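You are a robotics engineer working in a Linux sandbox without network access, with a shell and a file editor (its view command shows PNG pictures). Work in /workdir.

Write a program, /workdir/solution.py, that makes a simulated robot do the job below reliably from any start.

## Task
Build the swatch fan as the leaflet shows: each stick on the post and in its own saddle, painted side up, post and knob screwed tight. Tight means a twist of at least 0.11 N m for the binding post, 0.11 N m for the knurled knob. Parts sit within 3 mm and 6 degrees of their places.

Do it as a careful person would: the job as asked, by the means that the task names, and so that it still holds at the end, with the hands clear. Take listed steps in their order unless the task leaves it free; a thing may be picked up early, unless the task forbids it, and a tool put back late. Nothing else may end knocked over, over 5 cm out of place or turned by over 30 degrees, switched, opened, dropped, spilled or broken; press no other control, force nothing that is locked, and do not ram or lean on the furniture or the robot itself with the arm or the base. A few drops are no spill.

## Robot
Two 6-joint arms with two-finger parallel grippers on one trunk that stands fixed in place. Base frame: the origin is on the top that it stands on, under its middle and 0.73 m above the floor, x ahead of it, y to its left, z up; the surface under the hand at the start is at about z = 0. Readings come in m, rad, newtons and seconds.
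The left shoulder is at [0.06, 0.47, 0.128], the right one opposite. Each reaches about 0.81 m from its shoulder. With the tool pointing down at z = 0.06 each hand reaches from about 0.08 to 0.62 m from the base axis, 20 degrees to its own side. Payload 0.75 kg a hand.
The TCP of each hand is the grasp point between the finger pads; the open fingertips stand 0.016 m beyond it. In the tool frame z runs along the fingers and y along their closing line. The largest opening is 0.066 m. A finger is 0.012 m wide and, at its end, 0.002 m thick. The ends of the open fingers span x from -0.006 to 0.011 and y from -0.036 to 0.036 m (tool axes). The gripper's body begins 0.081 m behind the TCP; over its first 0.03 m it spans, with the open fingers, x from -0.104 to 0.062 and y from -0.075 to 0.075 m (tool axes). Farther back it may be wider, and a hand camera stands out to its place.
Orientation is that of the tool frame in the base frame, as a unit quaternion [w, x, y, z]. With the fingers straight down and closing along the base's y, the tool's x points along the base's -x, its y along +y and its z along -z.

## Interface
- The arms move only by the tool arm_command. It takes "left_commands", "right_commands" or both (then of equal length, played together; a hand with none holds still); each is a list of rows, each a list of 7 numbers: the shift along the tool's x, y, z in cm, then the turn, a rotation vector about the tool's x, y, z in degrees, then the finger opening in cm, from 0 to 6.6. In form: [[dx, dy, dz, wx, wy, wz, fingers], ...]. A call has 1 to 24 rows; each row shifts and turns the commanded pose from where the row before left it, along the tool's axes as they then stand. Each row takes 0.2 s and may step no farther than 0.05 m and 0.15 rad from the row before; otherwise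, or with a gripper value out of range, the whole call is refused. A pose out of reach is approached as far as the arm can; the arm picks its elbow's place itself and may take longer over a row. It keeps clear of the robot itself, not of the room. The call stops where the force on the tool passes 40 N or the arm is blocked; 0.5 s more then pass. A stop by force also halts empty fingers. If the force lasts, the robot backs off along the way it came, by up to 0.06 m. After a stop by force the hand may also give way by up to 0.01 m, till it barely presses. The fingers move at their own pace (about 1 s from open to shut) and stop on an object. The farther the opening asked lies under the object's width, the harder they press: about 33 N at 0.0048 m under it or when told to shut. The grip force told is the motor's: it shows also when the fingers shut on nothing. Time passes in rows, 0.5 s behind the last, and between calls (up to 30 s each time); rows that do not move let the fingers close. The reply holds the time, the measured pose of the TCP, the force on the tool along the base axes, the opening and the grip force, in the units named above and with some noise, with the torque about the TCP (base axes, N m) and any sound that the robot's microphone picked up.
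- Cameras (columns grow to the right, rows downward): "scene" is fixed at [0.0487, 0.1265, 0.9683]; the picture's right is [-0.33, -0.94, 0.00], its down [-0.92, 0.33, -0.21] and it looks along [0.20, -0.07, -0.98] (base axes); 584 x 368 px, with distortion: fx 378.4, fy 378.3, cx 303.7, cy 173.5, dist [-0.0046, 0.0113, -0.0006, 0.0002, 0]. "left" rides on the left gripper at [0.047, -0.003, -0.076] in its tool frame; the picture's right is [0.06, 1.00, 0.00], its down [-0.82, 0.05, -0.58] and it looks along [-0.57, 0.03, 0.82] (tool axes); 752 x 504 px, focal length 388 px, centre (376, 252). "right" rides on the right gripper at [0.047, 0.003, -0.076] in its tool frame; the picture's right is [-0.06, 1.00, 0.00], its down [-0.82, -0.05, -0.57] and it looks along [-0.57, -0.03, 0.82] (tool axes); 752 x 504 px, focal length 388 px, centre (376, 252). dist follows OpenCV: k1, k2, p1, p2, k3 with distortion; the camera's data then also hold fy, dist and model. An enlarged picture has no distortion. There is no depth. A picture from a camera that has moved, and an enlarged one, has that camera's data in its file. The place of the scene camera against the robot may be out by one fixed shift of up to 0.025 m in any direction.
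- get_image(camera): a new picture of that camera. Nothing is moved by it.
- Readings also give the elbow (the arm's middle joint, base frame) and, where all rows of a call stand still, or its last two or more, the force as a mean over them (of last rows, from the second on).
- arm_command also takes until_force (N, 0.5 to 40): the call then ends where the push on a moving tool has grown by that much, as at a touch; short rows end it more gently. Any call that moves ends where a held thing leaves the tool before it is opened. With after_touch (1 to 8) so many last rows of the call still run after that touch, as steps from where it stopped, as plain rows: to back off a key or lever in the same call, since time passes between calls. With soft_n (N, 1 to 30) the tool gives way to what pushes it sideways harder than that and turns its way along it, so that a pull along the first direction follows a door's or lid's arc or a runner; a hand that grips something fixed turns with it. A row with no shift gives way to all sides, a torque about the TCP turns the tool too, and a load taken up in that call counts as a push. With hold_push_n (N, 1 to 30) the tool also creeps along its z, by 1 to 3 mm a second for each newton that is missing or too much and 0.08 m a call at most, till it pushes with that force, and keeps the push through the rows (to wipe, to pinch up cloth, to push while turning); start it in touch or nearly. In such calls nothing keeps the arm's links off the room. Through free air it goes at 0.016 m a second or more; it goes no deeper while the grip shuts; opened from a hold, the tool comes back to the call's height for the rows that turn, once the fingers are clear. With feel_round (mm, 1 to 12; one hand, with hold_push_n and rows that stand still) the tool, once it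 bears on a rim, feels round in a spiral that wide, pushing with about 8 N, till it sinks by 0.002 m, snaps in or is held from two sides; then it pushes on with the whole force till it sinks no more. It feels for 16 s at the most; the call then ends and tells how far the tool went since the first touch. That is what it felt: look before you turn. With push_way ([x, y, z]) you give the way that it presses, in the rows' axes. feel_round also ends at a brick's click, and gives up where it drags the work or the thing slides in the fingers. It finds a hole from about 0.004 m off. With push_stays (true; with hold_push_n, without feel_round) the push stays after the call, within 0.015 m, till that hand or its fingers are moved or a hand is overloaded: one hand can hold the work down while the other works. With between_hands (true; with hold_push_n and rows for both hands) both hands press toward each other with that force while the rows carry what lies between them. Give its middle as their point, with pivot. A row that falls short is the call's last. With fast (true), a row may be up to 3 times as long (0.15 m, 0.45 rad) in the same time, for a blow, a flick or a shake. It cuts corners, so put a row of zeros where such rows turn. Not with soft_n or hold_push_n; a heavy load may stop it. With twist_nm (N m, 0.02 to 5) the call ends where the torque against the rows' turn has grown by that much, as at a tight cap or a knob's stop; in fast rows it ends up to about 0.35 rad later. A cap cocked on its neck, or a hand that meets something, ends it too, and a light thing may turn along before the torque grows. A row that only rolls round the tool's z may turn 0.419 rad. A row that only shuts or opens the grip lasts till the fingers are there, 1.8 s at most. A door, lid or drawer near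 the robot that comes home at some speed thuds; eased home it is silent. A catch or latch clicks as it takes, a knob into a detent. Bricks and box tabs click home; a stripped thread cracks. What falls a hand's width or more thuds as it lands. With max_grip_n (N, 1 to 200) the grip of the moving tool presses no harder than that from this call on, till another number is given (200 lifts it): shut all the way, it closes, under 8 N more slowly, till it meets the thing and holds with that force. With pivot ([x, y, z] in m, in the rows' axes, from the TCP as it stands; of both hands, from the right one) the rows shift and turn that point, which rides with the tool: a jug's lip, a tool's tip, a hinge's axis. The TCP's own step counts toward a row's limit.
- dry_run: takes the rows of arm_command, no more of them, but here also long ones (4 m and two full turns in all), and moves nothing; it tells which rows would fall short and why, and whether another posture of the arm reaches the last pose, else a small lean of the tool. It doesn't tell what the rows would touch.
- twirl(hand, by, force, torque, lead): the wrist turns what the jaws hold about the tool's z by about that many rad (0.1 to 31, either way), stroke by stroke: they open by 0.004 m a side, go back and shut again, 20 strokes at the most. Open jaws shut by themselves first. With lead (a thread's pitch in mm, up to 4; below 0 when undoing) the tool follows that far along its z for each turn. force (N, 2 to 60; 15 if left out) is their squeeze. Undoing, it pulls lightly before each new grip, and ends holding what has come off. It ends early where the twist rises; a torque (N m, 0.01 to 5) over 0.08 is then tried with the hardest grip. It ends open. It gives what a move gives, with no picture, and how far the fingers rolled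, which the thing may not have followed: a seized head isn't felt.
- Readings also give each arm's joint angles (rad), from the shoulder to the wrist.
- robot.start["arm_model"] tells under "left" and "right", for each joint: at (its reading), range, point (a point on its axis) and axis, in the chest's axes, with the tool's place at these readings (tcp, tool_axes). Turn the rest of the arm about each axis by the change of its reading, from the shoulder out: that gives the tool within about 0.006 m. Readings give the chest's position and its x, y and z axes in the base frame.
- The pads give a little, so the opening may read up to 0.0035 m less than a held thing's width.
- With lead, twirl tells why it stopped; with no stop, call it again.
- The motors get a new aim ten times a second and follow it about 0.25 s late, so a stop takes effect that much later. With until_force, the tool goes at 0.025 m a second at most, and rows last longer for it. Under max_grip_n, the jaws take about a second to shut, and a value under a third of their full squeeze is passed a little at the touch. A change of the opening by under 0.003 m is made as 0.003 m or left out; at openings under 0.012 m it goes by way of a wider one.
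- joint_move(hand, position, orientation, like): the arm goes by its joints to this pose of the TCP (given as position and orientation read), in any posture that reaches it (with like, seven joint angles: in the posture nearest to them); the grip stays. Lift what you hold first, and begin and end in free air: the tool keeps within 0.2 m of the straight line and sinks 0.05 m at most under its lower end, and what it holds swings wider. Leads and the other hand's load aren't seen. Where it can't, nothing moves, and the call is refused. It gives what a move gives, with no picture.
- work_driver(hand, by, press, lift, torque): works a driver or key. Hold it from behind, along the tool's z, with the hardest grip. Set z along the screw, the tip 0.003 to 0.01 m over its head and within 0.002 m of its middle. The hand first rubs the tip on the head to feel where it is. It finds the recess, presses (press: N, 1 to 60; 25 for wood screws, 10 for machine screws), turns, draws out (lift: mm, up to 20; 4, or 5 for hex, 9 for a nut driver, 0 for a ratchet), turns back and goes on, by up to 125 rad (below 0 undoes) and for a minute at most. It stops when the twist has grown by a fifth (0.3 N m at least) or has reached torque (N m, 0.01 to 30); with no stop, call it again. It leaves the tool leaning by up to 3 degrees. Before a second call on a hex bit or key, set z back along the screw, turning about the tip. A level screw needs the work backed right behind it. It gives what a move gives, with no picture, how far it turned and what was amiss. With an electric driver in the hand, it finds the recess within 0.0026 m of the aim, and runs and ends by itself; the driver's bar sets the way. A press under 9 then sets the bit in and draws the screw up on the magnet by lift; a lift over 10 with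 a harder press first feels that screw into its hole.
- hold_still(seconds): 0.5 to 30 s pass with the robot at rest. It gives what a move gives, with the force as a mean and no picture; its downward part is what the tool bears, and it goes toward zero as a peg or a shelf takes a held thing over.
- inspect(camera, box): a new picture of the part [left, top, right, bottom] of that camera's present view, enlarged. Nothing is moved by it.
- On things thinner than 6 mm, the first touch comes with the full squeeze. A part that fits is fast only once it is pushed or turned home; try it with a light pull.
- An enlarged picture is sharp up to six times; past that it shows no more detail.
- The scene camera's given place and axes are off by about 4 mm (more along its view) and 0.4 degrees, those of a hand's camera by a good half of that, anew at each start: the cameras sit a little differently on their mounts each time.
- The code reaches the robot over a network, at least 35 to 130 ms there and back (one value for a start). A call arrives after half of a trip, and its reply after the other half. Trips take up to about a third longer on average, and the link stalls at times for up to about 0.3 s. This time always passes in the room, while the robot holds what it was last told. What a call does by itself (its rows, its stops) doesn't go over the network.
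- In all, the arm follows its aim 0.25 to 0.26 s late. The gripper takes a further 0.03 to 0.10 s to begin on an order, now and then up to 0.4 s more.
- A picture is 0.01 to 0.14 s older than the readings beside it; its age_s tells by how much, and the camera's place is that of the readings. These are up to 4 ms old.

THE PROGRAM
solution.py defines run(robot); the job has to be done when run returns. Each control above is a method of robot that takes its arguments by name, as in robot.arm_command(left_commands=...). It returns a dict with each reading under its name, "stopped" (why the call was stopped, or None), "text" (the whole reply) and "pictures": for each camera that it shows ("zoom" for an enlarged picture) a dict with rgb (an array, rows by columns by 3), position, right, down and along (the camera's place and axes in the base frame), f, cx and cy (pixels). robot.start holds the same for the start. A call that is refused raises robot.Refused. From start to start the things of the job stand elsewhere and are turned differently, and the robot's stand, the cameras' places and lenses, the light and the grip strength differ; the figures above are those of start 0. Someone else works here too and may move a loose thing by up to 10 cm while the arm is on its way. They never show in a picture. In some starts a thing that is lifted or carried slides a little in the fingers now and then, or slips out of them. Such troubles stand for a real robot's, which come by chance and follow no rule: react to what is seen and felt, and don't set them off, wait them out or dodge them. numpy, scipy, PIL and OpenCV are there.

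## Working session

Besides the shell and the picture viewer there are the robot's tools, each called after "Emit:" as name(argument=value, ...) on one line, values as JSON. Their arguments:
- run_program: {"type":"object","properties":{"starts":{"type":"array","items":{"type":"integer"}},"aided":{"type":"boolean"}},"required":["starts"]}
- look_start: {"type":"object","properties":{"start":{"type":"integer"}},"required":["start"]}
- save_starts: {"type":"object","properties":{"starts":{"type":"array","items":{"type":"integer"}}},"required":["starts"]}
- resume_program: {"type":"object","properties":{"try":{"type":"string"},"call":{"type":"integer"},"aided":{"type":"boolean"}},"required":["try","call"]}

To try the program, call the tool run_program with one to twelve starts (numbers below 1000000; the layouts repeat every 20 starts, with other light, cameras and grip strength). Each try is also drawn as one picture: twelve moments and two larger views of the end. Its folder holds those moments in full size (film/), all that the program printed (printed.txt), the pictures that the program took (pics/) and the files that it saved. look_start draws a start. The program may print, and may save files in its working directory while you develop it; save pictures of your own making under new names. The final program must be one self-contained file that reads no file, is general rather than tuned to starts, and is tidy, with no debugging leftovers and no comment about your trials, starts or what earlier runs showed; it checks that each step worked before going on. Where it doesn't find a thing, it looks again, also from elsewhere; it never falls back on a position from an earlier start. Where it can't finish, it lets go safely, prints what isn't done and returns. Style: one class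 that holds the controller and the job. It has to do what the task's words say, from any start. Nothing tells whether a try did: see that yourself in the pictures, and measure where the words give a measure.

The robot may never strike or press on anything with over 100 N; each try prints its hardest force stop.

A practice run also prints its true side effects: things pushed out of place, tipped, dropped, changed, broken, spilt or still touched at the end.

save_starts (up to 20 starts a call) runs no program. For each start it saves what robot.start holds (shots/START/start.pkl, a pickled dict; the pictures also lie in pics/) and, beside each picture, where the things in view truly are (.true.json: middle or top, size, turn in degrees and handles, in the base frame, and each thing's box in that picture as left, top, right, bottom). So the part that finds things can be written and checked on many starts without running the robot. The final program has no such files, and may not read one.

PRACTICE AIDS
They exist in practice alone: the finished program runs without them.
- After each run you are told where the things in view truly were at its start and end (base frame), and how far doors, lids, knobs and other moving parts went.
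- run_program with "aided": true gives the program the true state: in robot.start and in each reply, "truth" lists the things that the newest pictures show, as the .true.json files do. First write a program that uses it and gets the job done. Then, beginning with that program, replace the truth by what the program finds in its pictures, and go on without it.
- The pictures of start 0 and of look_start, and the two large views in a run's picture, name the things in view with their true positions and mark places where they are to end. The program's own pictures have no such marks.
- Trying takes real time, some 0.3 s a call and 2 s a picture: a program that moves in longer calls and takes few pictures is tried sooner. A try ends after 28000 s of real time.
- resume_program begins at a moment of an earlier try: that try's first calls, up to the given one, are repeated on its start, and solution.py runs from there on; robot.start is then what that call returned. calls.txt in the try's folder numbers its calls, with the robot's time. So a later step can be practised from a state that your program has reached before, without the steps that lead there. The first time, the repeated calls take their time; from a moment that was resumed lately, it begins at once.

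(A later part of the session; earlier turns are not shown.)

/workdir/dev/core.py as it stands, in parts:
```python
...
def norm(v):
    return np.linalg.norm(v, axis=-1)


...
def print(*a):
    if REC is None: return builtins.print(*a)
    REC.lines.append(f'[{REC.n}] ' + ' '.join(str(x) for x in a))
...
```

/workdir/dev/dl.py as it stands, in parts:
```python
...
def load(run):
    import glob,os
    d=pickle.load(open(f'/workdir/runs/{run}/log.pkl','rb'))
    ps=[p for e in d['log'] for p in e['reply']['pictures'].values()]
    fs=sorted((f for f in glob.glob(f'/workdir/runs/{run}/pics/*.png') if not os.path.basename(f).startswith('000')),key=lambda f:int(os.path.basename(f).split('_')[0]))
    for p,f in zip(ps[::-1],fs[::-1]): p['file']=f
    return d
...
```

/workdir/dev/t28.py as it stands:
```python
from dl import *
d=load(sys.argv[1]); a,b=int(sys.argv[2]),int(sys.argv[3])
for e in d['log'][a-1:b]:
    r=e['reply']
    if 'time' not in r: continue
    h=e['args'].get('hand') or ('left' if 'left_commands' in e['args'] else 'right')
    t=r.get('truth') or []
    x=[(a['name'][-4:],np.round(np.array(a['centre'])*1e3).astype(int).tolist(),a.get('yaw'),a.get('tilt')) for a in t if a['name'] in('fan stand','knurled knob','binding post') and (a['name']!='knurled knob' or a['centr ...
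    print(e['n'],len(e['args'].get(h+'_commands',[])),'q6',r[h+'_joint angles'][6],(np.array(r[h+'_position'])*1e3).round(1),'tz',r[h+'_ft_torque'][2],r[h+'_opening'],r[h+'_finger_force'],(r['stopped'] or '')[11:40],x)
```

```bash
cd /workdir/dev; grep -v "roll" ../runs/061_start1006/out.txt | cut -c1-200; echo; cat ../runs/062_start1004/out.txt | cut -c1-200
```

```text
[5]   regrip 0.5 [-0.64  0.56 -3.57 -0.15 -0.27 -0.  ] [-0.53 -0.86 15.73] tips 6.3
[7]   regrip 0.53 [ 0.34 -0.17  0.12 -0.04  0.05 -0.2 ] [-0.78 -0.8  16.54] tips 3.5
[13]   regrip 0.45 [-2.03 -1.26  0.67  0.05 -0.34  0.  ] [-0.59 -0.63 14.6 ] tips 1.3
[16]   regrip 0.52 [-0.26 -0.24  1.15 -0.07  0.2   0.18] [-0.68 -1.18 15.25] tips 1.2
[40]   not tight [-0.03 -0.05 -0.01 -0.03 -0.01  0.01  0.07  0.01  0.02  0.   -0.01 -0.01  0.01  0.03 -0.01  0.04]
[45]   regrip 0.5 [ 0.35 -0.82 -1.26  0.3   0.23 -0.  ] [-1.23 -1.64 16.55] tips 4.9
[51]   regrip 0.48 [-0.55  0.18 -1.08 -0.08 -0.15 -0.17] [-1.2  -1.59 16.18] tips 4.3
[57]   regrip 0.5 [-0.86  0.64 -0.77 -0.23 -0.27 -0.  ] [-1.35 -1.25 14.94] tips 2.7
[61]   regrip 0.51 [ 0.37  0.5  -0.18 -0.12  0.11 -0.02] [-1.32 -1.15 14.36] tips 2.2
[67]   regrip 0.53 [ 1.89 -0.81 -0.1   0.04  0.38  0.  ] [-1.73 -0.5  13.72] tips 2.2
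[72]   regrip 0.52 [ 0.25  0.52  0.1  -0.16  0.07  0.09] [-1.49 -0.38 13.54] tips 1.9
[96]   not tight [0.09 0.15 0.13 0.14 0.18 0.14 0.11 0.18 0.15 0.12 0.09 0.18 0.06 0.17 0.08 0.04]
[99]   regrip 0.47 [ 1.26  3.99 -1.56 -0.13  0.1   0.  ] [-1.96 -1.23 14.84] tips 3.6
[103]   regrip 0.52 [ 0.84  0.59  0.11 -0.02  0.04 -0.09] [-1.5  -0.69 13.79] tips 1.9
[127]   not tight [0.11 0.15 0.09 0.12 0.04 0.09 0.12 0.14 0.15 0.09 0.14 0.07 0.16 0.04 0.12 0.05]
[130]   regrip 0.51 [-0.64  0.09  0.86 -0.07 -0.07 -0.  ] [-1.57 -0.34 13.48] tips 1.1
[154]   not tight [0.11 0.1  0.09 0.11 0.16 0.19 0.09 0.18 0.15 0.21 0.12 0.15 0.1  0.15 0.03 0.11]
[157]   regrip 0.52 [ 0.37 -0.97  0.4   0.12 -0.06  0.  ] [-2.17  0.86 13.69] tips 1.6
[181]   not tight [0.07 0.1  0.13 0.08 0.07 0.08 0.05 0.13 0.07 0.06 0.11 0.11 0.11 0.09 0.08 0.07]
[185]   fan 0.61 1498 [ 4.08  0.82  0.1  -0.2  -0.02 -2.01]
[185]  place post 0.57 [-0.46  0.01  0.77 -0.31 -0.05  0.2 ]

[5]   regrip 0.55 [ 0.89 -0.32 -4.08 -0.01 -1.28 -0.  ] [-0.29 -0.98 15.68] tips 6.9
[8]   regrip 0.54 [ 0.31 -0.41 -0.8   0.11 -0.04 -0.06] [-0.2  -1.06 15.32] tips 3.4
[9]   roll 2.57 from 2.57
[10]   roll 2.6 from 0.01
[14]   regrip 0.55 [-0.36 -0.38 -1.24  0.06  0.04 -0.  ] [-0.58  0.03 14.92] tips 3.5
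[15]   roll 2.6 from 2.6
[16]   roll 2.6 from 0.01
[20]   regrip 0.56 [ 1.66 -0.35 -2.51 -0.03  0.17 -0.  ] [-0.05  2.96 14.27] tips 4.5
[25]   regrip 0.57 [-0.74 -0.49  0.68  0.02  0.05 -0.01] [-0.4   2.7  14.24] tips 1.3
[26]   roll 2.59 from 2.59
[27]   roll 2.6 from 0.01
[28]   stop: stopped in row 15 (left hand): the torque grew by the amount asked; the com [-1.5, 2.5, -0.4] [-0.05, -0.18, -0.24] []
[32]   regrip 0.51 [-3.07  1.35  0.6  -0.46 -0.29 -0.  ] [ 0.23  3.04 13.67] tips 1.4
[35]   regrip 0.54 [-0.02 -0.31 -0.06  0.06  0.09 -0.11] [ 0.03  2.82 13.6 ] tips 2.1
[59]   not tight [0.01 0.07 0.02 0.06 0.04 0.04 0.02 0.09 0.08 0.05 0.07 0.07 0.08 0.06 0.05 0.06]
[62]   regrip 0.58 [ 1.62  1.23  0.47  0.08  0.13 -0.  ] [ 0.45  2.11 13.43] tips 1.5
[66]   regrip 0.56 [ 0.54 -0.8   0.21  0.02  0.08  0.05] [ 0.38  2.47 13.55] tips 1.8
[90]   not tight [ 0.05  0.02  0.02  0.04 -0.02  0.05  0.02  0.01  0.01  0.02  0.02 -0.04  0.05 -0.01  0.04  0.05]
[90]   roll 1.43 from 1.45
[91]   roll 2.6 from 0.01
[92]   stop: stopped in row 18 (left hand): the held thing left the tool; the commanded  [-0.5, 3.0, 0.6] [0.05, -0.08, 0.02] []
[93] Traceback (most recent call last):
  File "solution.py", line 1930, in harness
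    try: body(job, rec)
         ~~~~^^^^^^^^^^
  File "solution.py", line 1949, in body
    job.finish(plan)
    ~~~~~~~~~~^^^^^^
  File "solution.py", line 1724, in finish
    self.screw(plan)
    ~~~~~~~~~~^^^^^^
  File "solution.py", line 1699, in screw
    seated = self.run_down(arm)
  File "solution.py", line 1669, in run_down
    return any(self.roll(arm, goal, 0.15, LEAD, twist_nm=0.05) or arm.twist > 0.2 for goal in (0, STROKE_END))
  File "solution.py", line 1669, in <genexpr>
    return any(self.roll(arm, goal, 0.15, LEAD, twist_nm=0.05) or arm.twist > 0.2 for goal in (0, STROKE_END))
               ~~~~~~~~~^^^^^^^^^^^^^^^^^^^^^^^^^^^^^^^^^^^^^^
  File "solution.py", line 1070, in roll
    return self.send(arm, [row] * count, **options)
           ~~~~~~~~~^^^^^^^^^^^^^^^^^^^^^^^^^^^^^^^
  File "solution.py", line 939, in send
    raise Setback("a part has slipped out of the fingers")
RuntimeError: a part has slipped out of the fingers
```

```bash
cd /workdir/dev; python t28.py 062_start1004 40 93 | cut -c1-230
```

```text
40 1 q6 2.335 [201.1  22.7  30.4] tz 0.07 0.0389 0.1  [('post', [195, 19, 47], -166.0, 0), ('tand', [225, 17, 32], -94.0, 0)]
41 1 q6 2.286 [201.   22.6  30.4] tz 0.11 0.0389 0.0  [('post', [195, 19, 47], -166.0, 0), ('tand', [225, 17, 32], -94.0, 0)]
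42 1 q6 2.241 [201.1  22.4  30.4] tz 0.14 0.0389 0.0  [('post', [195, 19, 47], -166.0, 0), ('tand', [225, 17, 32], -94.0, 0)]
43 1 q6 2.229 [199.1  22.2  30.2] tz 0.11 0.024 32.8  [('post', [196, 19, 47], -164.0, 0), ('tand', [226, 17, 32], -94.0, 0)]
44 1 q6 2.192 [199.   22.3  30.2] tz 0.1 0.024 32.9  [('post', [196, 19, 47], -166.0, 0), ('tand', [226, 17, 32], -94.0, 0)]
45 1 q6 2.133 [198.9  22.3  30.1] tz 0.16 0.024 33.0  [('post', [196, 19, 47], -169.0, 0), ('tand', [226, 17, 32], -94.0, 0)]
46 1 q6 2.084 [198.8  22.4  30.1] tz 0.11 0.024 32.3  [('post', [196, 19, 47], -172.0, 0), ('tand', [226, 17, 32], -94.0, 0)]
47 1 q6 2.04 [198.8  22.5  30.2] tz 0.15 0.024 32.9  [('post', [196, 19, 47], -175.0, 0), ('tand', [226, 17, 32], -94.0, 0)]
48 1 q6 1.981 [198.7  22.6  30.1] tz 0.13 0.024 32.6  [('post', [196, 19, 47], -178.0, 0), ('tand', [226, 17, 32], -94.0, 0)]
49 1 q6 1.932 [198.6  22.6  30.1] tz 0.13 0.024 32.9  [('post', [196, 19, 47], 179.0, 0), ('tand', [226, 17, 32], -94.0, 0)]
50 1 q6 1.883 [198.4  22.5  30.1] tz 0.11 0.024 33.4  [('post', [196, 19, 47], 176.0, 0), ('tand', [226, 17, 32], -94.0, 0)]
51 1 q6 1.834 [198.4  22.6  30.1] tz 0.18 0.024 33.3  [('post', [196, 19, 47], 174.0, 0), ('tand', [226, 17, 32], -94.0, 0)]
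52 1 q6 1.785 [198.3  22.7  30.1] tz 0.17 0.024 33.1  [('post', [196, 19, 47], 171.0, 0), ('tand', [226, 17, 32], -94.0, 0)]
53 1 q6 1.737 [198.2  22.8  30.1] tz 0.14 0.024 33.2  [('post', [196, 19, 47], 168.0, 0), ('tand', [226, 17, 32], -94.0, 0)]
54 1 q6 1.686 [198.2  22.9  30.1] tz 0.16 0.024 33.4  [('post', [196, 19, 47], 165.0, 0), ('tand', [226, 17, 32], -94.0, 0)]
55 1 q6 1.641 [198.1  23.   30.1] tz 0.16 0.024 32.6  [('post', [196, 19, 47], 163.0, 0), ('tand', [226, 17, 32], -94.0, 0)]
56 1 q6 1.588 [198.1  23.2  30. ] tz 0.17 0.024 33.0  [('post', [196, 19, 47], 160.0, 0), ('tand', [226, 17, 32], -94.0, 0)]
57 1 q6 1.538 [198.   23.3  30. ] tz 0.15 0.024 33.0  [('post', [196, 19, 47], 157.0, 0), ('tand', [226, 17, 32], -94.0, 0)]
58 1 q6 1.491 [198.   23.4  30. ] tz 0.14 0.024 32.8  [('post', [196, 19, 47], 154.0, 0), ('tand', [226, 17, 32], -94.0, 0)]
59 1 q6 1.438 [198.   23.5  30.1] tz 0.15 0.024 32.7  [('post', [196, 19, 47], 151.0, 0), ('tand', [226, 17, 32], -94.0, 0)]
60 1 q6 1.431 [198.3  22.2  30. ] tz 0.12 0.0392 0.1  [('post', [196, 19, 47], 151.0, 0), ('tand', [226, 17, 32], -94.0, 0)]
61 3 q6 2.585 [198.7  22.4  30. ] tz -0.04 0.0392 0.1  [('post', [196, 19, 47], 151.0, 0), ('tand', [226, 17, 32], -94.0, 0)]
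63 1 q6 2.578 [199.9  24.3  30.2] tz 0.07 0.0392 0.1  [('post', [196, 19, 47], 151.0, 0), ('tand', [226, 17, 32], -94.0, 0)]
64 1 q6 2.578 [201.1  24.1  30.2] tz 0.03 0.0392 0.0  [('post', [196, 19, 47], 151.0, 0), ('tand', [226, 17, 32], -94.0, 0)]
65 1 q6 2.578 [200.8  23.3  30.2] tz -0.11 0.0392 0.1  [('post', [196, 19, 47], 151.0, 0), ('tand', [226, 17, 32], -94.0, 0)]
67 1 q6 2.545 [200.6  23.4  30.3] tz 0.13 0.0392 0.0  [('post', [196, 19, 47], 151.0, 0), ('tand', [226, 17, 32], -94.0, 0)]
68 1 q6 2.496 [200.6  23.5  30.4] tz 0.15 0.0392 0.0  [('post', [196, 19, 47], 151.0, 0), ('tand', [226, 17, 32], -94.0, 0)]
69 1 q6 2.443 [200.5  23.5  30.5] tz 0.13 0.0392 0.0  [('post', [196, 19, 47], 151.0, 0), ('tand', [226, 17, 32], -94.0, 0)]
70 1 q6 2.393 [200.5  23.5  30.5] tz 0.12 0.0392 0.0  [('post', [196, 19, 47], 151.0, 0), ('tand', [226, 17, 32], -94.0, 0)]
71 1 q6 2.346 [200.4  23.5  30.6] tz 0.1 0.0392 0.1  [('post', [196, 19, 47], 151.0, 0), ('tand', [226, 17, 32], -94.0, 0)]
72 1 q6 2.293 [200.4  23.4  30.6] tz 0.13 0.0392 0.1  [('post', [196, 19, 47], 151.0, 0), ('tand', [226, 17, 32], -94.0, 0)]
73 1 q6 2.244 [199.5  23.2  31. ] tz 0.12 0.0392 0.1  [('post', [196, 19, 47], 151.0, 0), ('tand', [226, 17, 32], -94.0, 0)]
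74 1 q6 2.244 [199.5  23.2  31.1] tz 0.07 0.024 33.1  [('post', [196, 19, 47], 151.0, 0), ('tand', [226, 17, 32], -94.0, 0)]
75 1 q6 2.197 [199.4  23.2  31.1] tz 0.17 0.024 32.6  [('post', [196, 19, 47], 149.0, 0), ('tand', [226, 17, 32], -94.0, 0)]
76 1 q6 2.15 [199.4  23.3  31.1] tz 0.14 0.024 33.1  [('post', [196, 19, 47], 146.0, 0), ('tand', [226, 17, 32], -94.0, 0)]
77 1 q6 2.093 [199.3  23.3  31.1] tz 0.15 0.024 32.8  [('post', [196, 19, 47], 143.0, 0), ('tand', [226, 17, 32], -94.0, 0)]
78 1 q6 2.047 [199.3  23.3  31.1] tz 0.16 0.024 33.5  [('post', [196, 19, 47], 140.0, 0), ('tand', [226, 17, 32], -94.0, 0)]
79 1 q6 2.0 [199.2  23.4  31.1] tz 0.11 0.024 33.4  [('post', [196, 19, 47], 137.0, 0), ('tand', [226, 17, 32], -94.0, 0)]
80 1 q6 1.946 [199.2  23.4  31. ] tz 0.17 0.0243 33.6  [('post', [196, 19, 47], 134.0, 0), ('tand', [226, 17, 32], -94.0, 0)]
81 1 q6 1.899 [199.2  23.4  31.1] tz 0.14 0.0243 32.3  [('post', [196, 19, 47], 132.0, 0), ('tand', [226, 17, 32], -94.0, 0)]
82 1 q6 1.845 [199.1  23.5  31. ] tz 0.13 0.0243 32.8  [('post', [196, 19, 47], 128.0, 0), ('tand', [226, 17, 32], -94.0, 0)]
83 1 q6 1.799 [199.1  23.5  31. ] tz 0.13 0.0243 33.2  [('post', [196, 19, 47], 126.0, 0), ('tand', [226, 17, 32], -94.0, 0)]
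84 1 q6 1.747 [199.1  23.6  31.1] tz 0.14 0.0243 33.2  [('post', [196, 19, 47], 123.0, 0), ('tand', [226, 17, 32], -94.0, 0)]
85 1 q6 1.698 [199.   23.6  31. ] tz 0.15 0.0243 33.0  [('post', [196, 19, 46], 120.0, 0), ('tand', [226, 17, 32], -94.0, 0)]
86 1 q6 1.644 [199.   23.7  31. ] tz 0.09 0.0243 33.3  [('post', [196, 19, 46], 117.0, 0), ('tand', [226, 17, 32], -94.0, 0)]
87 1 q6 1.593 [199.   23.7  31. ] tz 0.17 0.0243 33.3  [('post', [196, 19, 46], 114.0, 0), ('tand', [226, 17, 32], -94.0, 0)]
88 1 q6 1.548 [199.   23.6  30.8] tz 0.12 0.0243 33.4  [('post', [196, 19, 46], 112.0, 0), ('tand', [226, 17, 32], -94.0, 0)]
89 1 q6 1.499 [199.   23.6  30.8] tz 0.16 0.0243 33.3  [('post', [196, 19, 46], 109.0, 0), ('tand', [226, 17, 32], -94.0, 0)]
90 1 q6 1.447 [199.   23.7  30.8] tz 0.17 0.0243 32.7  [('post', [196, 19, 46], 106.0, 0), ('tand', [226, 17, 32], -94.0, 0)]
91 10 q6 0.012 [200.   25.1  30.4] tz 0.15 0.0243 33.3  [('post', [196, 19, 46], 24.0, 0), ('tand', [226, 17, 32], -94.0, 0)]
92 18 q6 -2.588 [206.3  19.5  33.6] tz 0.02 0.0 25.1 row 18 (left hand): the held  [('post', [189, 25, 46], -29.0, 0), ('tand', [218, 21, 32], -97.0, 0)]
93 0 q6 -2.588 [206.3  19.4  33.6] tz 0.01 0.0 25.3  [('post', [189, 25, 46], -29.0, 0), ('tand', [218, 21, 32], -97.0, 0)]
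```

```bash
cd /workdir/dev; for s in 1000 1001 1002 1003 1004 1005 1006 1007 1008 1009 1010 1011; do echo "== $s"; grep -E "Setback|tight|torque grew|left the tool" ../runs/055_start$s/out.txt | cut -c1-150 | sed 's/stopped in row//; s/the torque grew by the amount asked; the com/TORQUE/'; done
```

```text
== 1000
[189]   stop:  17 (left hand): the held thing left the tool; the commanded  [1.9, -3.1, 0.9] [0.06, 0.07, -0.08] []
[190] Setback: a part has slipped out of the fingers
[255]   stop:  3 (left hand): TORQUEm [2.2, -3.9, 0.4] [0.05, 0.21, -0.23] []
[271]   tight [0.11 0.17 0.18 0.19]
[950]   stop:  8 (left hand): TORQUEm [1.7, -4.3, 2.6] [0.22, 0.17, -0.15] []
[967]   tight [0.14 0.14 0.14 0.21 0.23]
== 1001
[178]   stop:  3 (left hand): the held thing left the tool; the commanded p [-6.6, 9.9, -4.0] [-0.07, -0.05, 0.0] []
[179] Setback: a part has slipped out of the fingers
[304]   stop:  7 (left hand): TORQUEm [0.5, -1.0, 0.5] [0.02, 0.02, -0.28] []
[323]   tight [0.22 0.16 0.27]
[1100]   stop:  9 (right hand): TORQUE [-0.5, -0.4, 0.0] [-0.09, -0.09, -0.3] []
[1115]   tight [0.19 0.24 0.2 ]
== 1002
[229]   stop:  6 (left hand): TORQUEm [0.8, -1.0, -0.4] [0.01, -0.12, -0.36] []
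[244]   tight [0.25 0.2  0.26]
[963]   stop:  8 (right hand): TORQUE [0.2, 4.3, 1.5] [-0.13, 0.0, -0.34] []
[978]   tight [0.17 0.23 0.23]
== 1003
[183]   stop:  6 (left hand): TORQUEm [-0.1, 1.4, 0.1] [0.01, -0.07, -0.37] []
[198]   tight [0.21 0.3  0.25]
[839]   not tight [-0.04  0.05  0.06  0.06  0.05  0.02 -0.    0.02  0.04  0.04  0.04  0.03  0.03  0.05 -0.03  0.04]
[865]   stop:  11 (left hand): TORQUE [0.3, 1.0, 0.1] [-0.14, -0.25, -0.37] []
[880]   tight [0.34 0.3  0.3 ]
== 1004
[193]   stop:  5 (left hand): TORQUEm [-1.1, 3.2, 0.4] [0.08, -0.06, -0.38] []
[226]   not tight [ 0.14  0.14  0.14  0.14  0.16  0.18  0.14  0.18  0.13  0.13  0.14 -0.   -0.02  0.16  0.21  0.09]
[243]   tight [0.24 0.16 0.16]
[893]   stop:  9 (right hand): TORQUE [0.5, 0.4, 0.4] [-0.07, 0.06, -0.24] []
[908]   tight [0.18 0.2  0.23]
== 1005
[240]   tight [0.18 0.23 0.23]
[850]   stop:  8 (right hand): TORQUE [-0.6, 0.3, 1.7] [0.0, 0.12, -0.32] []
[868]   tight [0.15 0.13 0.17 0.22 0.13 0.21]
== 1006
[211]   stop:  1 (left hand): the held thing left the tool; the commanded p [0.1, -1.3, 0.4] [-0.14, 0.07, -0.01] []
[212] Setback: a part has slipped out of the fingers
[276]   stop:  3 (left hand): TORQUEm [-0.2, 1.3, -0.7] [-0.11, 0.04, -0.24] []
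[304]   tight [0.08 0.08 0.08 0.08 0.12 0.12 0.12 0.12 0.12 0.09 0.18 0.08 0.12 0.22 0.14 0.16]
[958]   stop:  8 (right hand): TORQUE [0.4, 2.8, 1.7] [-0.06, -0.09, -0.25] []
[988]   tight [0.18 0.14 0.14 0.16 0.2  0.16 0.14 0.12 0.17 0.16 0.18 0.16 0.15 0.12 0.2  0.12]
== 1007
[217]   stop:  5 (left hand): TORQUEm [0.1, 3.9, -0.2] [-0.04, -0.05, -0.32] []
[232]   tight [0.24 0.26 0.28]
[910]   stop:  9 (right hand): TORQUE [-0.4, 1.1, 1.4] [-0.04, 0.06, -0.28] []
[925]   tight [0.2  0.23 0.18]
== 1008
[224]   stop:  1 (left hand): the held thing left the tool; the commanded p [1.2, -2.0, 0.4] [-0.16, -0.03, -0.01] []
[225] Setback: a part has slipped out of the fingers
[289]   stop:  3 (left hand): TORQUEm [3.1, -6.6, 0.5] [0.11, 0.04, -0.27] []
[309]   tight [0.21 0.2  0.21]
[1009]   stop:  8 (right hand): TORQUE [0.3, 0.4, -0.1] [0.02, 0.0, -0.25] []
[1025]   tight [0.17 0.17 0.2  0.22]
== 1009
[254]   stop:  1 (left hand): the held thing left the tool; the commanded p [-1.1, 4.0, -0.4] [-0.09, 0.05, -0.02] []
[255] Setback: a part has slipped out of the fingers
[341]   tight [0.2  0.19 0.23]
[989]   stop:  7 (right hand): TORQUE [0.1, 0.1, 0.3] [0.05, -0.05, -0.25] []
[1004]   tight [0.2  0.22 0.22]
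== 1010
[223]   stop:  5 (right hand): TORQUE [-1.4, 0.7, -0.9] [0.12, -0.07, -0.28] []
[238]   tight [0.37 0.22 0.27]
[930]   stop:  10 (left hand): TORQUE [0.5, 1.1, 0.2] [-0.11, -0.1, -0.25] []
[949]   tight [0.18 0.25 0.21]
== 1011
[194]   stop:  5 (right hand): TORQUE [-0.6, 1.7, 1.0] [-0.02, -0.13, -0.24] []
[209]   tight [0.3  0.19 0.28]
[946]   stop:  7 (left hand): TORQUEm [1.6, -2.8, 0.9] [0.09, 0.05, -0.23] []
[966]   tight [0.18 0.15 0.22]
```

```bash
cd /workdir/dev; cat > t76.py <<'E'
from dl import *
for s in range(1000,1012):
    d=load(f'055_start{s}'); prev=None; out=[]
    for e in d['log']:
        r=e['reply']
        if 'left_position' not in r: continue
        if 'twist_nm' in e['args']:
            h='left' if 'left_commands' in e['args'] else 'right'
            dr=np.linalg.norm(np.array(r[h+'_position'])[:2]-np.array(prev[h+'_position'])[:2])*1e3
            out.append(f"{dr:.1f}/{r[h+'_ft_torque'][2]:.2f}"+('*' if r['stopped'] else ''))
            F=r[h+'_finger_force']
        elif out and out[-1]!='|' and e['tag'] in ('red',) : out.append('|')
        prev=r
    print(s,F,' '.join(out))
E
python t76.py
```

```text
1000 27.2 1.4/0.09 1.5/0.17 0.2/0.09 0.3/0.10 0.9/0.12 0.7/0.13 0.2/0.14 9.0/-0.08* 1.3/-0.23* | 0.4/0.15 0.1/0.13 1.5/0.13 0.7/0.09 0.1/0.12 0.1/0.11 1.9/0.14 0.7/0.10 0.1/0.13 0.5/0.10 0.6/0.14 0.5/0.15 0.3/0.08 0.4/0.10 0.5/-0.15*
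1001 33.3 2.3/0.20 1.9/0.17 2.1/0.19 2.4/0.10 1.4/0.16 2.9/0.13 0.8/0.14 2.5/-0.28* | 1.3/0.14 0.3/0.07 0.5/0.14 0.6/0.11 0.9/0.11 1.7/0.11 0.6/0.13 0.7/0.10 2.1/0.10 2.1/0.11 0.1/0.15 0.1/0.10 2.6/0.09 2.4/0.12 0.1/-0.30*
1002 33.3 3.4/0.13 0.9/0.16 1.9/0.15 2.1/0.15 0.2/0.09 0.3/0.16 1.4/0.11 0.5/-0.36* | 2.6/0.17 2.5/0.11 2.0/0.11 2.1/0.17 0.3/0.14 1.1/0.13 0.4/0.17 0.1/0.10 0.7/0.15 0.1/0.11 0.4/0.12 0.2/0.16 0.3/0.12 0.4/0.19 0.4/-0.34*
1003 29.9 1.7/0.10 1.0/0.15 0.6/0.19 0.6/0.06 1.3/0.19 1.3/0.10 0.9/0.09 0.4/-0.37* | 0.2/0.15 0.4/0.13 0.2/0.07 0.3/0.12 0.2/0.21 1.7/0.10 1.8/0.15 0.3/0.13 0.3/0.13 0.1/0.20 0.3/0.10 0.4/0.08 0.8/0.08 1.5/0.13 0.9/-0.37*
1004 33.7 2.6/0.12 1.4/0.10 1.8/0.14 1.5/0.12 1.1/0.12 1.3/0.11 0.5/0.14 0.9/-0.38* | 0.2/0.16 0.2/0.11 0.1/0.13 0.1/0.15 0.3/0.14 1.3/0.16 0.4/0.19 0.5/0.12 0.2/0.17 0.4/0.14 1.3/0.09 2.0/0.15 0.6/0.13 0.8/0.10 0.3/-0.24*
1005 23.4 1.0/0.14 0.4/0.07 1.5/0.10 0.8/0.15 0.4/0.13 0.3/0.11 0.4/0.18 1.2/0.34 | 0.1/0.12 0.3/0.15 2.0/0.14 1.2/0.10 0.5/0.17 1.4/0.11 0.3/0.14 0.3/0.12 1.3/0.13 1.3/0.18 1.3/0.16 1.1/0.08 0.7/0.11 0.9/0.16 0.0/-0.32*
1006 21.3 0.2/0.14 1.4/0.10 0.9/0.16 0.4/0.11 1.6/0.15 1.5/0.15 1.6/0.10 1.8/0.22 0.1/-0.24* | 0.5/0.16 0.4/0.17 1.5/0.15 0.8/0.12 0.4/0.13 0.4/0.12 1.5/0.13 2.2/0.15 0.6/0.11 0.9/0.12 0.4/0.12 0.6/0.09 0.3/0.16 0.3/0.14 0.2/-0.25*
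1007 33.2 2.2/0.14 1.1/0.10 0.2/0.18 1.0/0.14 0.4/0.17 1.5/0.15 0.1/0.13 1.3/-0.32* | 0.6/0.11 0.6/0.10 1.7/0.16 1.5/0.15 0.8/0.14 1.0/0.12 1.2/0.09 1.4/0.09 1.5/0.12 1.2/0.10 0.8/0.07 1.0/0.19 0.6/0.13 0.6/0.09 0.9/-0.28*
1008 31.0 1.5/0.13 1.0/0.10 1.1/0.18 1.1/0.08 2.3/0.12 1.7/0.09 0.5/0.17 2.1/0.28 0.8/-0.27* | 0.1/0.09 0.7/0.14 0.3/0.13 0.3/0.13 0.1/0.09 0.0/0.15 0.6/0.10 0.9/0.08 0.6/0.11 0.5/0.09 1.0/0.09 0.1/0.10 1.6/0.09 2.7/0.08 0.3/-0.25*
1009 25.3 0.5/0.13 1.3/0.11 0.7/0.12 1.1/0.14 2.1/0.18 1.8/0.10 2.0/0.18 1.5/0.33 1.0/0.37 | 1.5/0.15 1.4/0.18 0.3/0.12 0.2/0.15 2.8/0.11 2.1/0.14 0.0/0.15 0.1/0.17 0.6/0.18 0.9/0.14 0.9/0.12 0.4/0.12 1.1/0.16 0.8/0.13 1.1/-0.25*
1010 33.1 0.9/0.15 1.2/0.16 2.8/0.17 0.5/0.09 0.5/0.14 0.5/0.14 0.2/0.18 0.5/-0.28* | 0.1/0.14 0.9/0.12 2.7/0.13 0.6/0.11 1.0/0.13 0.9/0.12 0.5/0.13 0.7/0.13 1.3/0.12 1.7/0.13 1.5/0.13 0.9/0.11 0.6/0.11 0.6/0.11 1.5/-0.25*
1011 29.3 1.1/0.09 1.1/0.14 0.6/0.10 0.1/0.15 1.4/0.11 1.0/0.05 0.6/0.09 1.0/-0.24* | 0.8/0.10 0.8/0.08 0.3/0.12 0.7/0.14 1.3/0.10 1.2/0.04 0.3/0.14 0.2/0.12 0.3/0.13 0.2/0.14 0.1/0.15 0.4/0.08 0.4/0.15 0.3/0.11 0.7/-0.23*
```

```bash
cd /workdir/dev; cat > t77.py <<'E'
from dl import *
from scipy.spatial.transform import Rotation as R
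d=load(sys.argv[1]); a,b=int(sys.argv[2]),int(sys.argv[3]); prev=None
for e in d['log'][a-1:b]:
    r=e['reply']
    if 'left_position' not in r: continue
    h=e['args'].get('hand') or ('left' if 'left_commands' in e['args'] else 'right')
    w,x,y,z=r[h+'_orientation']; M=R.from_quat([x,y,z,w]).as_matrix(); p=np.array(r[h+'_position'])*1e3
    dd=(p-prev)@M if prev is not None else p*0; prev=p
    print(e['n'],len(e['args'].get(h+'_commands',[])),'q6',r[h+'_joint angles'][6],'dtool',dd.round(1),'F',(np.array(r[h+'_ft_force'])@M).round(1),'tz',r[h+'_ft_torque'][2],r[h+'_opening'],r[h+'_finger_force'],(r['stopped'] or '')[11:40])
E
python t77.py 055_start1006 178 211; sed -n '/^\[17[0-9]\]/,/^\[212\]/p' ../runs/055_start1006/out.txt | grep regrip; python t77.py 055_start1008 190 224;  sed -n '/^\[18[0-9]\]/,/^\[225\]/p' ../runs/055_start1008/out.txt | grep regrip
```

```text
178 1 q6 2.594 dtool [0. 0. 0.] F [ 0.5 -0.1  0.1] tz -0.11 0.0242 21.3 
179 18 q6 0.003 dtool [1.6 0.4 0.2] F [ 1.6 -0.1 -0.9] tz 0.1 0.0242 21.1 
180 18 q6 -2.588 dtool [ 1.8  0.2 -0.1] F [ 1.2  1.4 -0.9] tz 0.22 0.0245 20.8 
181 1 q6 -2.592 dtool [ 1.5  0.6 -1.1] F [ 0.4  0.6 -0.4] tz 0.11 0.0391 0.1 
182 13 q6 2.587 dtool [-1.2  0.7  0.4] F [ 1.7 -2.7  0.6] tz -0.13 0.0391 0.1 
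184 1 q6 2.594 dtool [2.8 1.4 1.3] F [ 9.6 -6.7  1.6] tz -0.08 0.0391 0.1 
185 1 q6 2.578 dtool [-0.4  0.7  0.1] F [ 3.5 -3.2  3.4] tz 0.05 0.0391 0.2 
186 1 q6 2.588 dtool [-0.7  0.2 -0.3] F [-0.8 -1.2  4.1] tz -0.11 0.0391 0.0 
187 1 q6 2.588 dtool [-0.1 -0.3 -0.3] F [ 2.1 -1.2  1.5] tz -0.03 0.0391 0.1 
188 1 q6 2.592 dtool [-1.2 -0.7 -0.2] F [-1.   0.2  1.7] tz -0.08 0.0391 0.0 
190 1 q6 2.545 dtool [ 0.4  0.3 -0.1] F [-0.9  0.4  1.7] tz 0.09 0.0391 0.1 
191 1 q6 2.498 dtool [-0.6 -0.2 -0.1] F [-2.1  2.4  1.6] tz 0.06 0.0391 0.1 
192 1 q6 2.449 dtool [ 0.8  0.  -0.1] F [-0.6 -0.1  1.6] tz 0.07 0.0391 0.0 
193 1 q6 2.393 dtool [-0.5  0.4 -0.1] F [-3.7  2.4  1.5] tz 0.13 0.0391 0.1 
194 1 q6 2.349 dtool [ 1.5 -1.4 -0.1] F [ 3.7 -3.5  1.2] tz 0.11 0.0391 0.0 
195 1 q6 2.299 dtool [-1.4  1.6  0.1] F [-3.3  2.9  1.9] tz 0.14 0.0391 0.1 
196 1 q6 2.25 dtool [ 0.  -0.3 -0.1] F [-2.   2.8  2.1] tz 0.1 0.0391 0.0 
197 1 q6 2.25 dtool [ 0.5 -0.  -0.1] F [ 1.9 -2.3  0. ] tz 0.08 0.0242 21.7 
198 1 q6 2.204 dtool [ 0.5 -0.  -0. ] F [ 1.6 -2.2  0.9] tz 0.21 0.0242 21.5 
199 1 q6 2.15 dtool [-0.5  0.2 -0.1] F [-1.8  3.   0.2] tz 0.29 0.0242 20.9 
200 1 q6 2.1 dtool [ 0.4 -0.  -0. ] F [ 2.2 -3.6 -0.2] tz 0.22 0.0242 21.0 
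201 1 q6 2.059 dtool [ 0.1 -0.2 -0.1] F [-0.7  0.5  0.1] tz 0.24 0.0242 21.3 
202 1 q6 2.002 dtool [-0.2  0.1 -0.1] F [-3.4  6.4 -0.8] tz 0.27 0.0242 20.7 
203 1 q6 1.95 dtool [ 0.4  0.1 -0. ] F [ 0.2  1.1 -0. ] tz 0.18 0.0242 21.0 
204 1 q6 1.913 dtool [0.7 0.2 0.1] F [-0.2  1.2  0.5] tz 0.26 0.0242 20.4 
205 1 q6 1.855 dtool [ 0.5  0.1 -0. ] F [-0.4  2.7 -0. ] tz 0.22 0.0242 20.9 
206 1 q6 1.805 dtool [0.6 0.3 0.1] F [ 0.6 -0.  -0.2] tz 0.22 0.0239 21.5 
207 1 q6 1.754 dtool [ 0.5  0.1 -0. ] F [0.6 2.9 0.2] tz 0.16 0.0239 20.6 
208 1 q6 1.705 dtool [ 0.6  0.2 -0.1] F [-0.4  0.1 -0.3] tz 0.16 0.0236 21.3 
209 1 q6 1.653 dtool [ 0.6  0.3 -0.1] F [ 1.9 -3.3 -1.7] tz 0.13 0.0232 20.8 
210 1 q6 1.599 dtool [1.5 0.1 0.1] F [ 4.4 -1.8 -0.6] tz 0.07 0.0226 20.5 
211 1 q6 1.592 dtool [ 6.6 -1.  -0.8] F [ 0.2 -1.3 -0.4] tz -0.01 0.0 15.8 row 1 (left hand): the held t
[171]   regrip 0.48 [ 0.87 -0.14 -0.76 -0.11 -0.07  0.  ] [-1.41  0.15 16.12]
[177]   regrip 0.5 [ 0.11 -0.67 -1.77 -0.07 -0.23 -0.  ] [-1.41  0.37 15.21]
[183]   regrip 0.42 [-0.61 -1.31 -1.06 -0.06 -0.13  0.  ] [-1.44 -0.4  16.51]
[189]   regrip 0.47 [ 0.04 -0.17 -1.8  -0.07 -0.06 -0.26] [-1.44  0.1  15.2 ]
190 1 q6 2.573 dtool [0. 0. 0.] F [-5.9  3.8 -0. ] tz 0.04 0.0239 31.2 
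191 18 q6 0.009 dtool [-0.5 -0.1  0.5] F [ 5.6 -0.   0.1] tz 0.17 0.0239 30.6 
192 18 q6 -2.587 dtool [ 2.  -0.6 -0.1] F [-2.  -0.9 -0.7] tz 0.28 0.0243 30.5 
193 1 q6 -2.588 dtool [ 0.1 -0.3 -0.1] F [-3.  -1.6 -0.3] tz 0.09 0.0391 0.0 
194 13 q6 2.587 dtool [-0.3  0.3 -0. ] F [-1.7  0.4  0. ] tz -0.05 0.0391 0.0 
196 1 q6 2.588 dtool [-0.9  1.7 -0.6] F [10.5 -5.8  2.7] tz 0.06 0.0391 0.1 
197 1 q6 2.587 dtool [ 0.2 -0.3  0. ] F [-6.8  4.3 -1.5] tz 0.12 0.0391 0.0 
198 1 q6 2.587 dtool [ 0.1 -0.   0. ] F [-4.5  2.3 -0.8] tz 0.1 0.0391 0.1 
199 1 q6 2.59 dtool [-0.8  0.9  1. ] F [-11.    5.5  -0.7] tz -0.04 0.0391 0.0 
200 1 q6 2.585 dtool [ 0.8  0.3 -0.2] F [-7.3  4.1  0.4] tz 0.09 0.0391 0.0 
202 1 q6 2.541 dtool [-0.3 -0.5  0.1] F [-10.3   6.6  -0.7] tz 0.12 0.0391 0.1 
203 1 q6 2.489 dtool [ 0.7 -0.7  0.3] F [-10.5   5.4  -0.8] tz 0.16 0.0391 0.0 
204 1 q6 2.438 dtool [ 0.2  0.4 -0.5] F [-9.5  7.4  0.1] tz 0.11 0.0391 0.2 
205 1 q6 2.391 dtool [ 1.2 -1.5 -0.4] F [-1.  -0.2 -0.8] tz 0.12 0.0391 0.1 
206 1 q6 2.339 dtool [-0.4  0.7  0.1] F [-3.8  2.  -0.2] tz 0.06 0.0391 0.0 
207 1 q6 2.288 dtool [ 1.1 -0.2  0.3] F [ 0.2  0.1 -0.5] tz 0.07 0.0391 0.1 
208 1 q6 2.236 dtool [ 0.1 -0.2  0. ] F [ 0.5 -1.  -1.5] tz 0.09 0.0391 0.0 
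209 1 q6 2.234 dtool [-0.2  1.7  0.2] F [-0.7  1.9 -1.4] tz 0.12 0.0239 31.2 
210 1 q6 2.192 dtool [0.2 0.1 0. ] F [-1.6  3.8 -3.2] tz 0.24 0.0243 30.9 
211 1 q6 2.147 dtool [0.1 0.  0. ] F [-2.5  5.  -0.9] tz 0.29 0.0243 30.3 
212 1 q6 2.091 dtool [0.3 0.  0. ] F [ 3.1  0.2 -2.6] tz 0.29 0.0243 30.8 
213 1 q6 2.035 dtool [0.5 0.2 0. ] F [-1.4  4.9 -0.7] tz 0.23 0.0239 31.1 
214 1 q6 1.997 dtool [0.5 0.5 0. ] F [-1.8  5.3 -0.7] tz 0.3 0.0239 31.3 
215 1 q6 1.936 dtool [0.5 0.1 0. ] F [-1.   3.9  0.4] tz 0.23 0.0236 30.9 
216 1 q6 1.892 dtool [0.7 0.1 0.1] F [-0.4  6.   1. ] tz 0.22 0.0236 31.0 
217 1 q6 1.834 dtool [ 0.7  0.3 -0.2] F [1.4 3.6 1.1] tz 0.11 0.0232 31.6 
218 1 q6 1.785 dtool [4.  1.2 0.3] F [-0.1  3.7  1.2] tz -0.12 0.0198 30.6 
219 1 q6 1.737 dtool [0.8 0.5 0. ] F [ 1.8  5.4 -1.6] tz -0.02 0.0186 31.1 
220 1 q6 1.695 dtool [ 1.3  0.7 -0. ] F [ 4.8 -5.2 -5.7] tz 0.17 0.0171 30.9 
221 1 q6 1.646 dtool [0.4 0.5 0.1] F [ 4.6  0.8 -4.9] tz 0.23 0.0163 31.6 
222 1 q6 1.59 dtool [ 0.6  1.  -0.1] F [ 3.7  6.  -4.8] tz 0.13 0.0148 31.3 
223 1 q6 1.543 dtool [ 0.2  0.4 -0.1] F [ 3.4 10.4 -0.9] tz 0.13 0.0141 31.0 
224 1 q6 1.492 dtool [ 2.4 -0.8 -0.4] F [-0.5 -2.3 -0.4] tz -0.01 0.0 23.6 row 1 (left hand): the held t
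[182]   regrip 0.63 [ 1.87 -0.79 -1.05  0.07 -0.99  0.  ] [-0.17  1.44 14.16]
[189]   regrip 0.62 [-0.31  0.62 -0.4  -0.2   0.04 -0.14] [-0.46  1.48 13.82]
[195]   regrip 0.63 [ 0.23 -2.25 -0.8   0.12 -0.16 -0.  ] [-0.27  1.75 13.44]
[201]   regrip 0.63 [-0.5   0.08 -0.42 -0.14  0.06  0.03] [-0.56  1.59 13.57]
```

```bash
cd /workdir/dev; python t77.py 055_start1009 222 254;  sed -n '/^\[21[0-9]\]/,/^\[255\]/p' ../runs/055_start1009/out.txt | grep regrip; python t77.py 061_start1006 66 130
```

```text
222 18 q6 -2.588 dtool [0. 0. 0.] F [0.7 1.9 0.6] tz 0.33 0.0243 25.2 
223 1 q6 -2.604 dtool [-0.   0.3 -0.1] F [2.2 2.2 2.8] tz 0.09 0.0393 0.0 
224 13 q6 2.576 dtool [ 0.1 -0.3 -0.5] F [-1.1 -0.4  2.7] tz -0.13 0.0393 0.0 
226 1 q6 2.58 dtool [-0.2  0.2 -1.4] F [10.4 -6.   2.7] tz 0.09 0.0393 0.0 
227 1 q6 2.578 dtool [-0.5  0.4  2.6] F [ 1.4 -1.6 -1.6] tz 0.07 0.0393 0.0 
228 1 q6 2.578 dtool [-0.7 -0.  -1.3] F [-8.6  5.8 -0.6] tz 0.1 0.0393 0.2 
229 1 q6 2.578 dtool [ 1.4 -0.8  0.4] F [ 1.7 -1.2 -2.2] tz -0.11 0.0393 0.1 
230 1 q6 2.576 dtool [-3.1  2.3  2.4] F [-7.6  3.5 -0.9] tz -0.06 0.0393 0.1 
231 1 q6 2.578 dtool [ 1.2 -0.7 -0.2] F [ 0.  -1.2  4.3] tz -0.08 0.0393 0.0 
232 1 q6 2.578 dtool [ 0.6 -0.3 -0.5] F [ 2.6 -2.   3.7] tz -0.05 0.0393 0.1 
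234 1 q6 2.539 dtool [ 0.4 -0.7 -1.6] F [ 2.8 -2.4  4. ] tz 0.17 0.0393 0.1 
235 1 q6 2.496 dtool [-0.2  0.4 -0.2] F [ 2.3 -2.3  3.8] tz 0.15 0.0393 0.1 
236 1 q6 2.442 dtool [ 0.8 -0.5 -1.2] F [ 2.2 -1.9  4.6] tz 0.14 0.0393 0.0 
237 1 q6 2.393 dtool [ 1.1 -0.7  0.3] F [ 3.4 -3.3  3.3] tz 0.15 0.0393 0.1 
238 1 q6 2.339 dtool [-0.5  0.5 -0.4] F [ 2.1 -2.6  3.5] tz 0.09 0.0393 0.1 
239 1 q6 2.286 dtool [ 0.9 -0.5  0. ] F [ 5.8 -7.5  2.6] tz 0.16 0.0393 0.1 
240 1 q6 2.236 dtool [-0.9  1.  -0.3] F [ 2.6 -2.   3.1] tz 0.14 0.0393 0.0 
241 1 q6 2.234 dtool [ 0.3  1.  -0. ] F [ 3.9 -5.7 -0.5] tz 0.11 0.0243 25.3 
242 1 q6 2.197 dtool [ 0.1  0.  -0.1] F [ 2.8 -2.3  0.2] tz 0.29 0.0243 25.2 
243 1 q6 2.143 dtool [ 0.4  0.2 -0. ] F [ 2.4 -2.3  0.8] tz 0.27 0.0243 25.3 
244 1 q6 2.094 dtool [ 0.6 -0.  -0.1] F [ 4.8 -6.1 -0.5] tz 0.28 0.0243 25.4 
245 1 q6 2.047 dtool [-0.3  0.1 -0.1] F [0.6 0.8 0.2] tz 0.23 0.0243 24.7 
246 1 q6 1.998 dtool [-0.1  0.2 -0. ] F [ 0.7 -1.7 -0.4] tz 0.27 0.0243 24.8 
247 1 q6 1.948 dtool [ 0.3  0.1 -0.1] F [ 2.  -3.6 -0.3] tz 0.33 0.0243 25.4 
248 1 q6 1.892 dtool [0.4 0.  0.1] F [ 2.4 -3.9  1. ] tz 0.21 0.024 25.2 
249 1 q6 1.845 dtool [ 0.5  0.1 -0. ] F [ 3.2 -4.4  0. ] tz 0.24 0.024 24.6 
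250 1 q6 1.801 dtool [-0.2  0.7 -0.1] F [-0.1  2.2 -0.2] tz 0.3 0.024 25.0 
251 1 q6 1.742 dtool [0.8 0.3 0.3] F [ 1.4 -4.3  0.3] tz 0.15 0.0237 24.9 
252 1 q6 1.693 dtool [ 0.5  0.2 -0.3] F [ 1.9 -5.6  0.6] tz 0.16 0.0234 25.2 
253 1 q6 1.642 dtool [ 0.7  0.  -0.1] F [ 1.2  0.8 -0.2] tz 0.16 0.0231 25.1 
254 1 q6 1.59 dtool [ 8.2 -1.  -1.6] F [-0.   4.2  0.2] tz -0.02 0.0 19.0 row 1 (left hand): the held t
[214]   regrip 0.6 [ 1.66 -1.67 -1.25  0.04 -0.43  0.  ] [-0.4   3.28 13.36]
[219]   regrip 0.59 [ 0.69  0.58 -0.02 -0.19  0.22  0.04] [ 0.06  3.09 13.14]
[225]   regrip 0.59 [ 0.81 -1.7  -1.49 -0.16  0.11  0.  ] [-0.2   5.34 12.83]
[233]   regrip 0.58 [-0.23 -0.67  0.25 -0.17  0.08 -0.09] [-0.12  5.62 12.6 ]
66 13 q6 2.58 dtool [0. 0. 0.] F [ 4.9 -4.5  0.3] tz -0.07 0.0391 0.0 
68 1 q6 2.581 dtool [-0.9  0.7 -2.2] F [ 9.6 -5.5  2.3] tz 0.11 0.0391 0.1 
69 1 q6 2.578 dtool [-0.2  0.3  0.3] F [-2.3  1.  -2.7] tz 0.07 0.0391 0.0 
70 1 q6 2.578 dtool [-1.1  0.7  2.2] F [-8.1  5.4 -0.9] tz -0.02 0.0391 0.1 
71 1 q6 2.578 dtool [ 0.5 -0.5 -0.1] F [ 1.3 -2.2  1.5] tz -0.08 0.0391 0.1 
73 1 q6 2.539 dtool [-0.2 -0.  -0.2] F [-2.3  1.2  2.7] tz 0.1 0.0391 0.0 
74 1 q6 2.489 dtool [ 0.6 -0.4 -0.1] F [-0.3  0.5  1.8] tz 0.06 0.0391 0.0 
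75 1 q6 2.44 dtool [-0.5  0.3 -0.8] F [-2.5  2.6  1.2] tz 0.05 0.0391 0.1 
76 1 q6 2.393 dtool [ 0.8 -0.1  0.3] F [-2.4  1.8  2.2] tz 0.16 0.0391 0.0 
77 1 q6 2.342 dtool [ 0.2 -0.5 -0.1] F [-0.8  0.8  1.9] tz 0.12 0.0391 0.1 
78 1 q6 2.292 dtool [-0.1  0.3 -0.1] F [ 0.6 -2.1  1.3] tz 0.1 0.0391 0.1 
79 1 q6 2.244 dtool [ 0.3 -0.9 -0.2] F [ 0.7 -0.7  1.5] tz 0.12 0.0391 0.1 
80 1 q6 2.238 dtool [-0.4  0.9 -0.4] F [-2.1  2.2  0.3] tz 0.15 0.0245 20.9 
81 1 q6 2.192 dtool [ 0.4  0.  -0. ] F [-1.3  1.5 -0.4] tz 0.19 0.0242 20.8 
82 1 q6 2.142 dtool [ 0.1  0.1 -0. ] F [-2.   3.9  0.7] tz 0.25 0.0242 20.9 
83 1 q6 2.089 dtool [0.2 0.1 0.1] F [-3.2  2.5  0.2] tz 0.23 0.0242 20.6 
84 1 q6 2.046 dtool [ 0.1 -0.  -0. ] F [-2.4  2.5 -0.1] tz 0.24 0.0242 20.7 
85 1 q6 1.997 dtool [ 0.1  0.1 -0.1] F [-1.7  4.1 -0.1] tz 0.28 0.0242 21.2 
86 1 q6 1.944 dtool [ 0.1  0.2 -0. ] F [-1.   2.7  0.1] tz 0.24 0.0242 21.2 
87 1 q6 1.897 dtool [ 0.1 -0.  -0. ] F [ 1.7 -4.3 -3.3] tz 0.21 0.0242 21.2 
88 1 q6 1.845 dtool [ 0.2  0.1 -0. ] F [-1.   3.1  0.1] tz 0.28 0.0242 20.6 
89 1 q6 1.794 dtool [-0.   0.1  0. ] F [-0.2  3.1  0.3] tz 0.25 0.0242 20.8 
90 1 q6 1.745 dtool [ 0.   0.1 -0.1] F [ 1.3  0.5 -1.6] tz 0.22 0.0242 21.2 
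91 1 q6 1.695 dtool [ 0.3  0.1 -0. ] F [0.7 4.2 0. ] tz 0.19 0.0245 21.2 
92 1 q6 1.655 dtool [0.3 0.1 0.1] F [ 0.7  1.  -0. ] tz 0.28 0.0245 20.9 
93 1 q6 1.588 dtool [0.8 0.1 0.1] F [-0.2 -4.3 -2.3] tz 0.16 0.0239 21.0 
94 1 q6 1.55 dtool [ 0.5  0.  -0. ] F [1.3 0.3 0.2] tz 0.27 0.0239 20.6 
95 1 q6 1.494 dtool [ 0.9  0.2 -0. ] F [ 1.2 -1.4 -3.6] tz 0.18 0.0239 21.3 
96 1 q6 1.443 dtool [0.4 0.3 0.1] F [ 0.9 -3.7 -3.5] tz 0.14 0.0232 20.3 
97 1 q6 1.442 dtool [-0.5 -1.7 -0.4] F [ 0.7 -2.3  0.6] tz 0.09 0.0394 0.1 
98 3 q6 2.587 dtool [-1.3  0.5  0.2] F [-4.6  2.7  0.9] tz -0.11 0.0394 0.1 
100 1 q6 2.581 dtool [ 0.3 -3.   0.8] F [-7.4  5.9 -2.1] tz 0.15 0.0394 0.0 
101 1 q6 2.578 dtool [-1.4 -0.5  0.1] F [ 1.2  0.4 -1. ] tz 0.12 0.0394 0.0 
102 1 q6 2.583 dtool [-0.1 -0.1  1. ] F [ 4.5 -2.7  0.6] tz -0.07 0.0394 0.0 
104 1 q6 2.546 dtool [-0.5  0.1  0.7] F [ 2.9 -2.4 -0.3] tz 0.16 0.0394 0.0 
105 1 q6 2.492 dtool [0.2 0.5 0.2] F [ 3.9 -3.  -0.1] tz 0.1 0.0394 0.0 
106 1 q6 2.45 dtool [-0.3 -0.4 -0.2] F [ 2.5 -3.   1.1] tz 0.19 0.0394 0.0 
107 1 q6 2.393 dtool [-0.3  0.7  0.1] F [ 1.1 -0.8  1.3] tz 0.09 0.0394 0.0 
108 1 q6 2.346 dtool [ 0.7 -0.8  0. ] F [ 4.2 -3.3 -0.3] tz 0.16 0.0394 0.1 
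109 1 q6 2.295 dtool [-1.5  1.2 -0.1] F [-0.2  1.1  0.4] tz 0.12 0.0394 0.3 
110 1 q6 2.246 dtool [ 0.7 -0.6  0.2] F [ 0.8 -1.2 -0.5] tz 0.14 0.0394 0.0 
111 1 q6 2.244 dtool [-0.4 -0.6 -0.2] F [ 2.9 -4.8  0.7] tz 0.06 0.0245 20.6 
112 1 q6 2.196 dtool [-0.4  0.   0. ] F [ 1.2 -2.5 -0.4] tz 0.24 0.0242 21.1 
113 1 q6 2.149 dtool [ 0.1 -0.1 -0. ] F [ 3.  -3.2  0.2] tz 0.28 0.0242 21.2 
114 1 q6 2.098 dtool [ 0.4  0.1 -0. ] F [ 3.1 -3.7 -1.7] tz 0.22 0.0242 20.9 
115 1 q6 2.054 dtool [-0.2  0.1  0. ] F [-1.   2.2  1. ] tz 0.25 0.0242 21.2 
116 1 q6 1.991 dtool [-0.6 -0.1  0. ] F [ 0.3  0.4 -0.6] tz 0.17 0.0242 20.7 
117 1 q6 1.946 dtool [ 0.1 -0.1 -0. ] F [ 2.7 -3.7 -0.3] tz 0.22 0.0242 21.1 
118 1 q6 1.901 dtool [ 0.1  0.1 -0. ] F [ 1.4 -4.2  0.1] tz 0.25 0.0242 20.2 
119 1 q6 1.85 dtool [0. 0. 0.] F [ 1.8 -4.7 -0. ] tz 0.27 0.0242 21.4 
120 1 q6 1.805 dtool [-0.1 -0.   0. ] F [-0.9  1.6  0. ] tz 0.28 0.0242 20.2 
121 1 q6 1.747 dtool [0. 0. 0.] F [ 0.2  0.9 -0.4] tz 0.22 0.0242 21.4 
122 1 q6 1.702 dtool [ 0.2 -0.2 -0. ] F [-0.7  2.2 -0.4] tz 0.27 0.0245 20.8 
123 1 q6 1.649 dtool [ 0.2 -0.  -0. ] F [ 0.3 -1.9 -0.1] tz 0.2 0.0245 21.0 
124 1 q6 1.604 dtool [-0.2 -0.1 -0.1] F [-0.5 -2.7  0.3] tz 0.29 0.0245 20.6 
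125 1 q6 1.545 dtool [ 0.3 -0.  -0. ] F [-0.4 -1.6 -0.8] tz 0.17 0.0245 20.9 
126 1 q6 1.503 dtool [-0.1 -0.   0. ] F [-0.1  0.9  0. ] tz 0.25 0.0245 21.3 
127 1 q6 1.443 dtool [ 0.4  0.2 -0. ] F [-1.1 -4.5  0.5] tz 0.18 0.0245 21.4 
128 1 q6 1.44 dtool [-0.   0.1  0. ] F [-0.9 -6.   0.2] tz 0.14 0.0394 0.1 
129 3 q6 2.59 dtool [-0.6 -0.2  0.1] F [ 1.2 -0.6  0.6] tz -0.06 0.0394 0.1 
```

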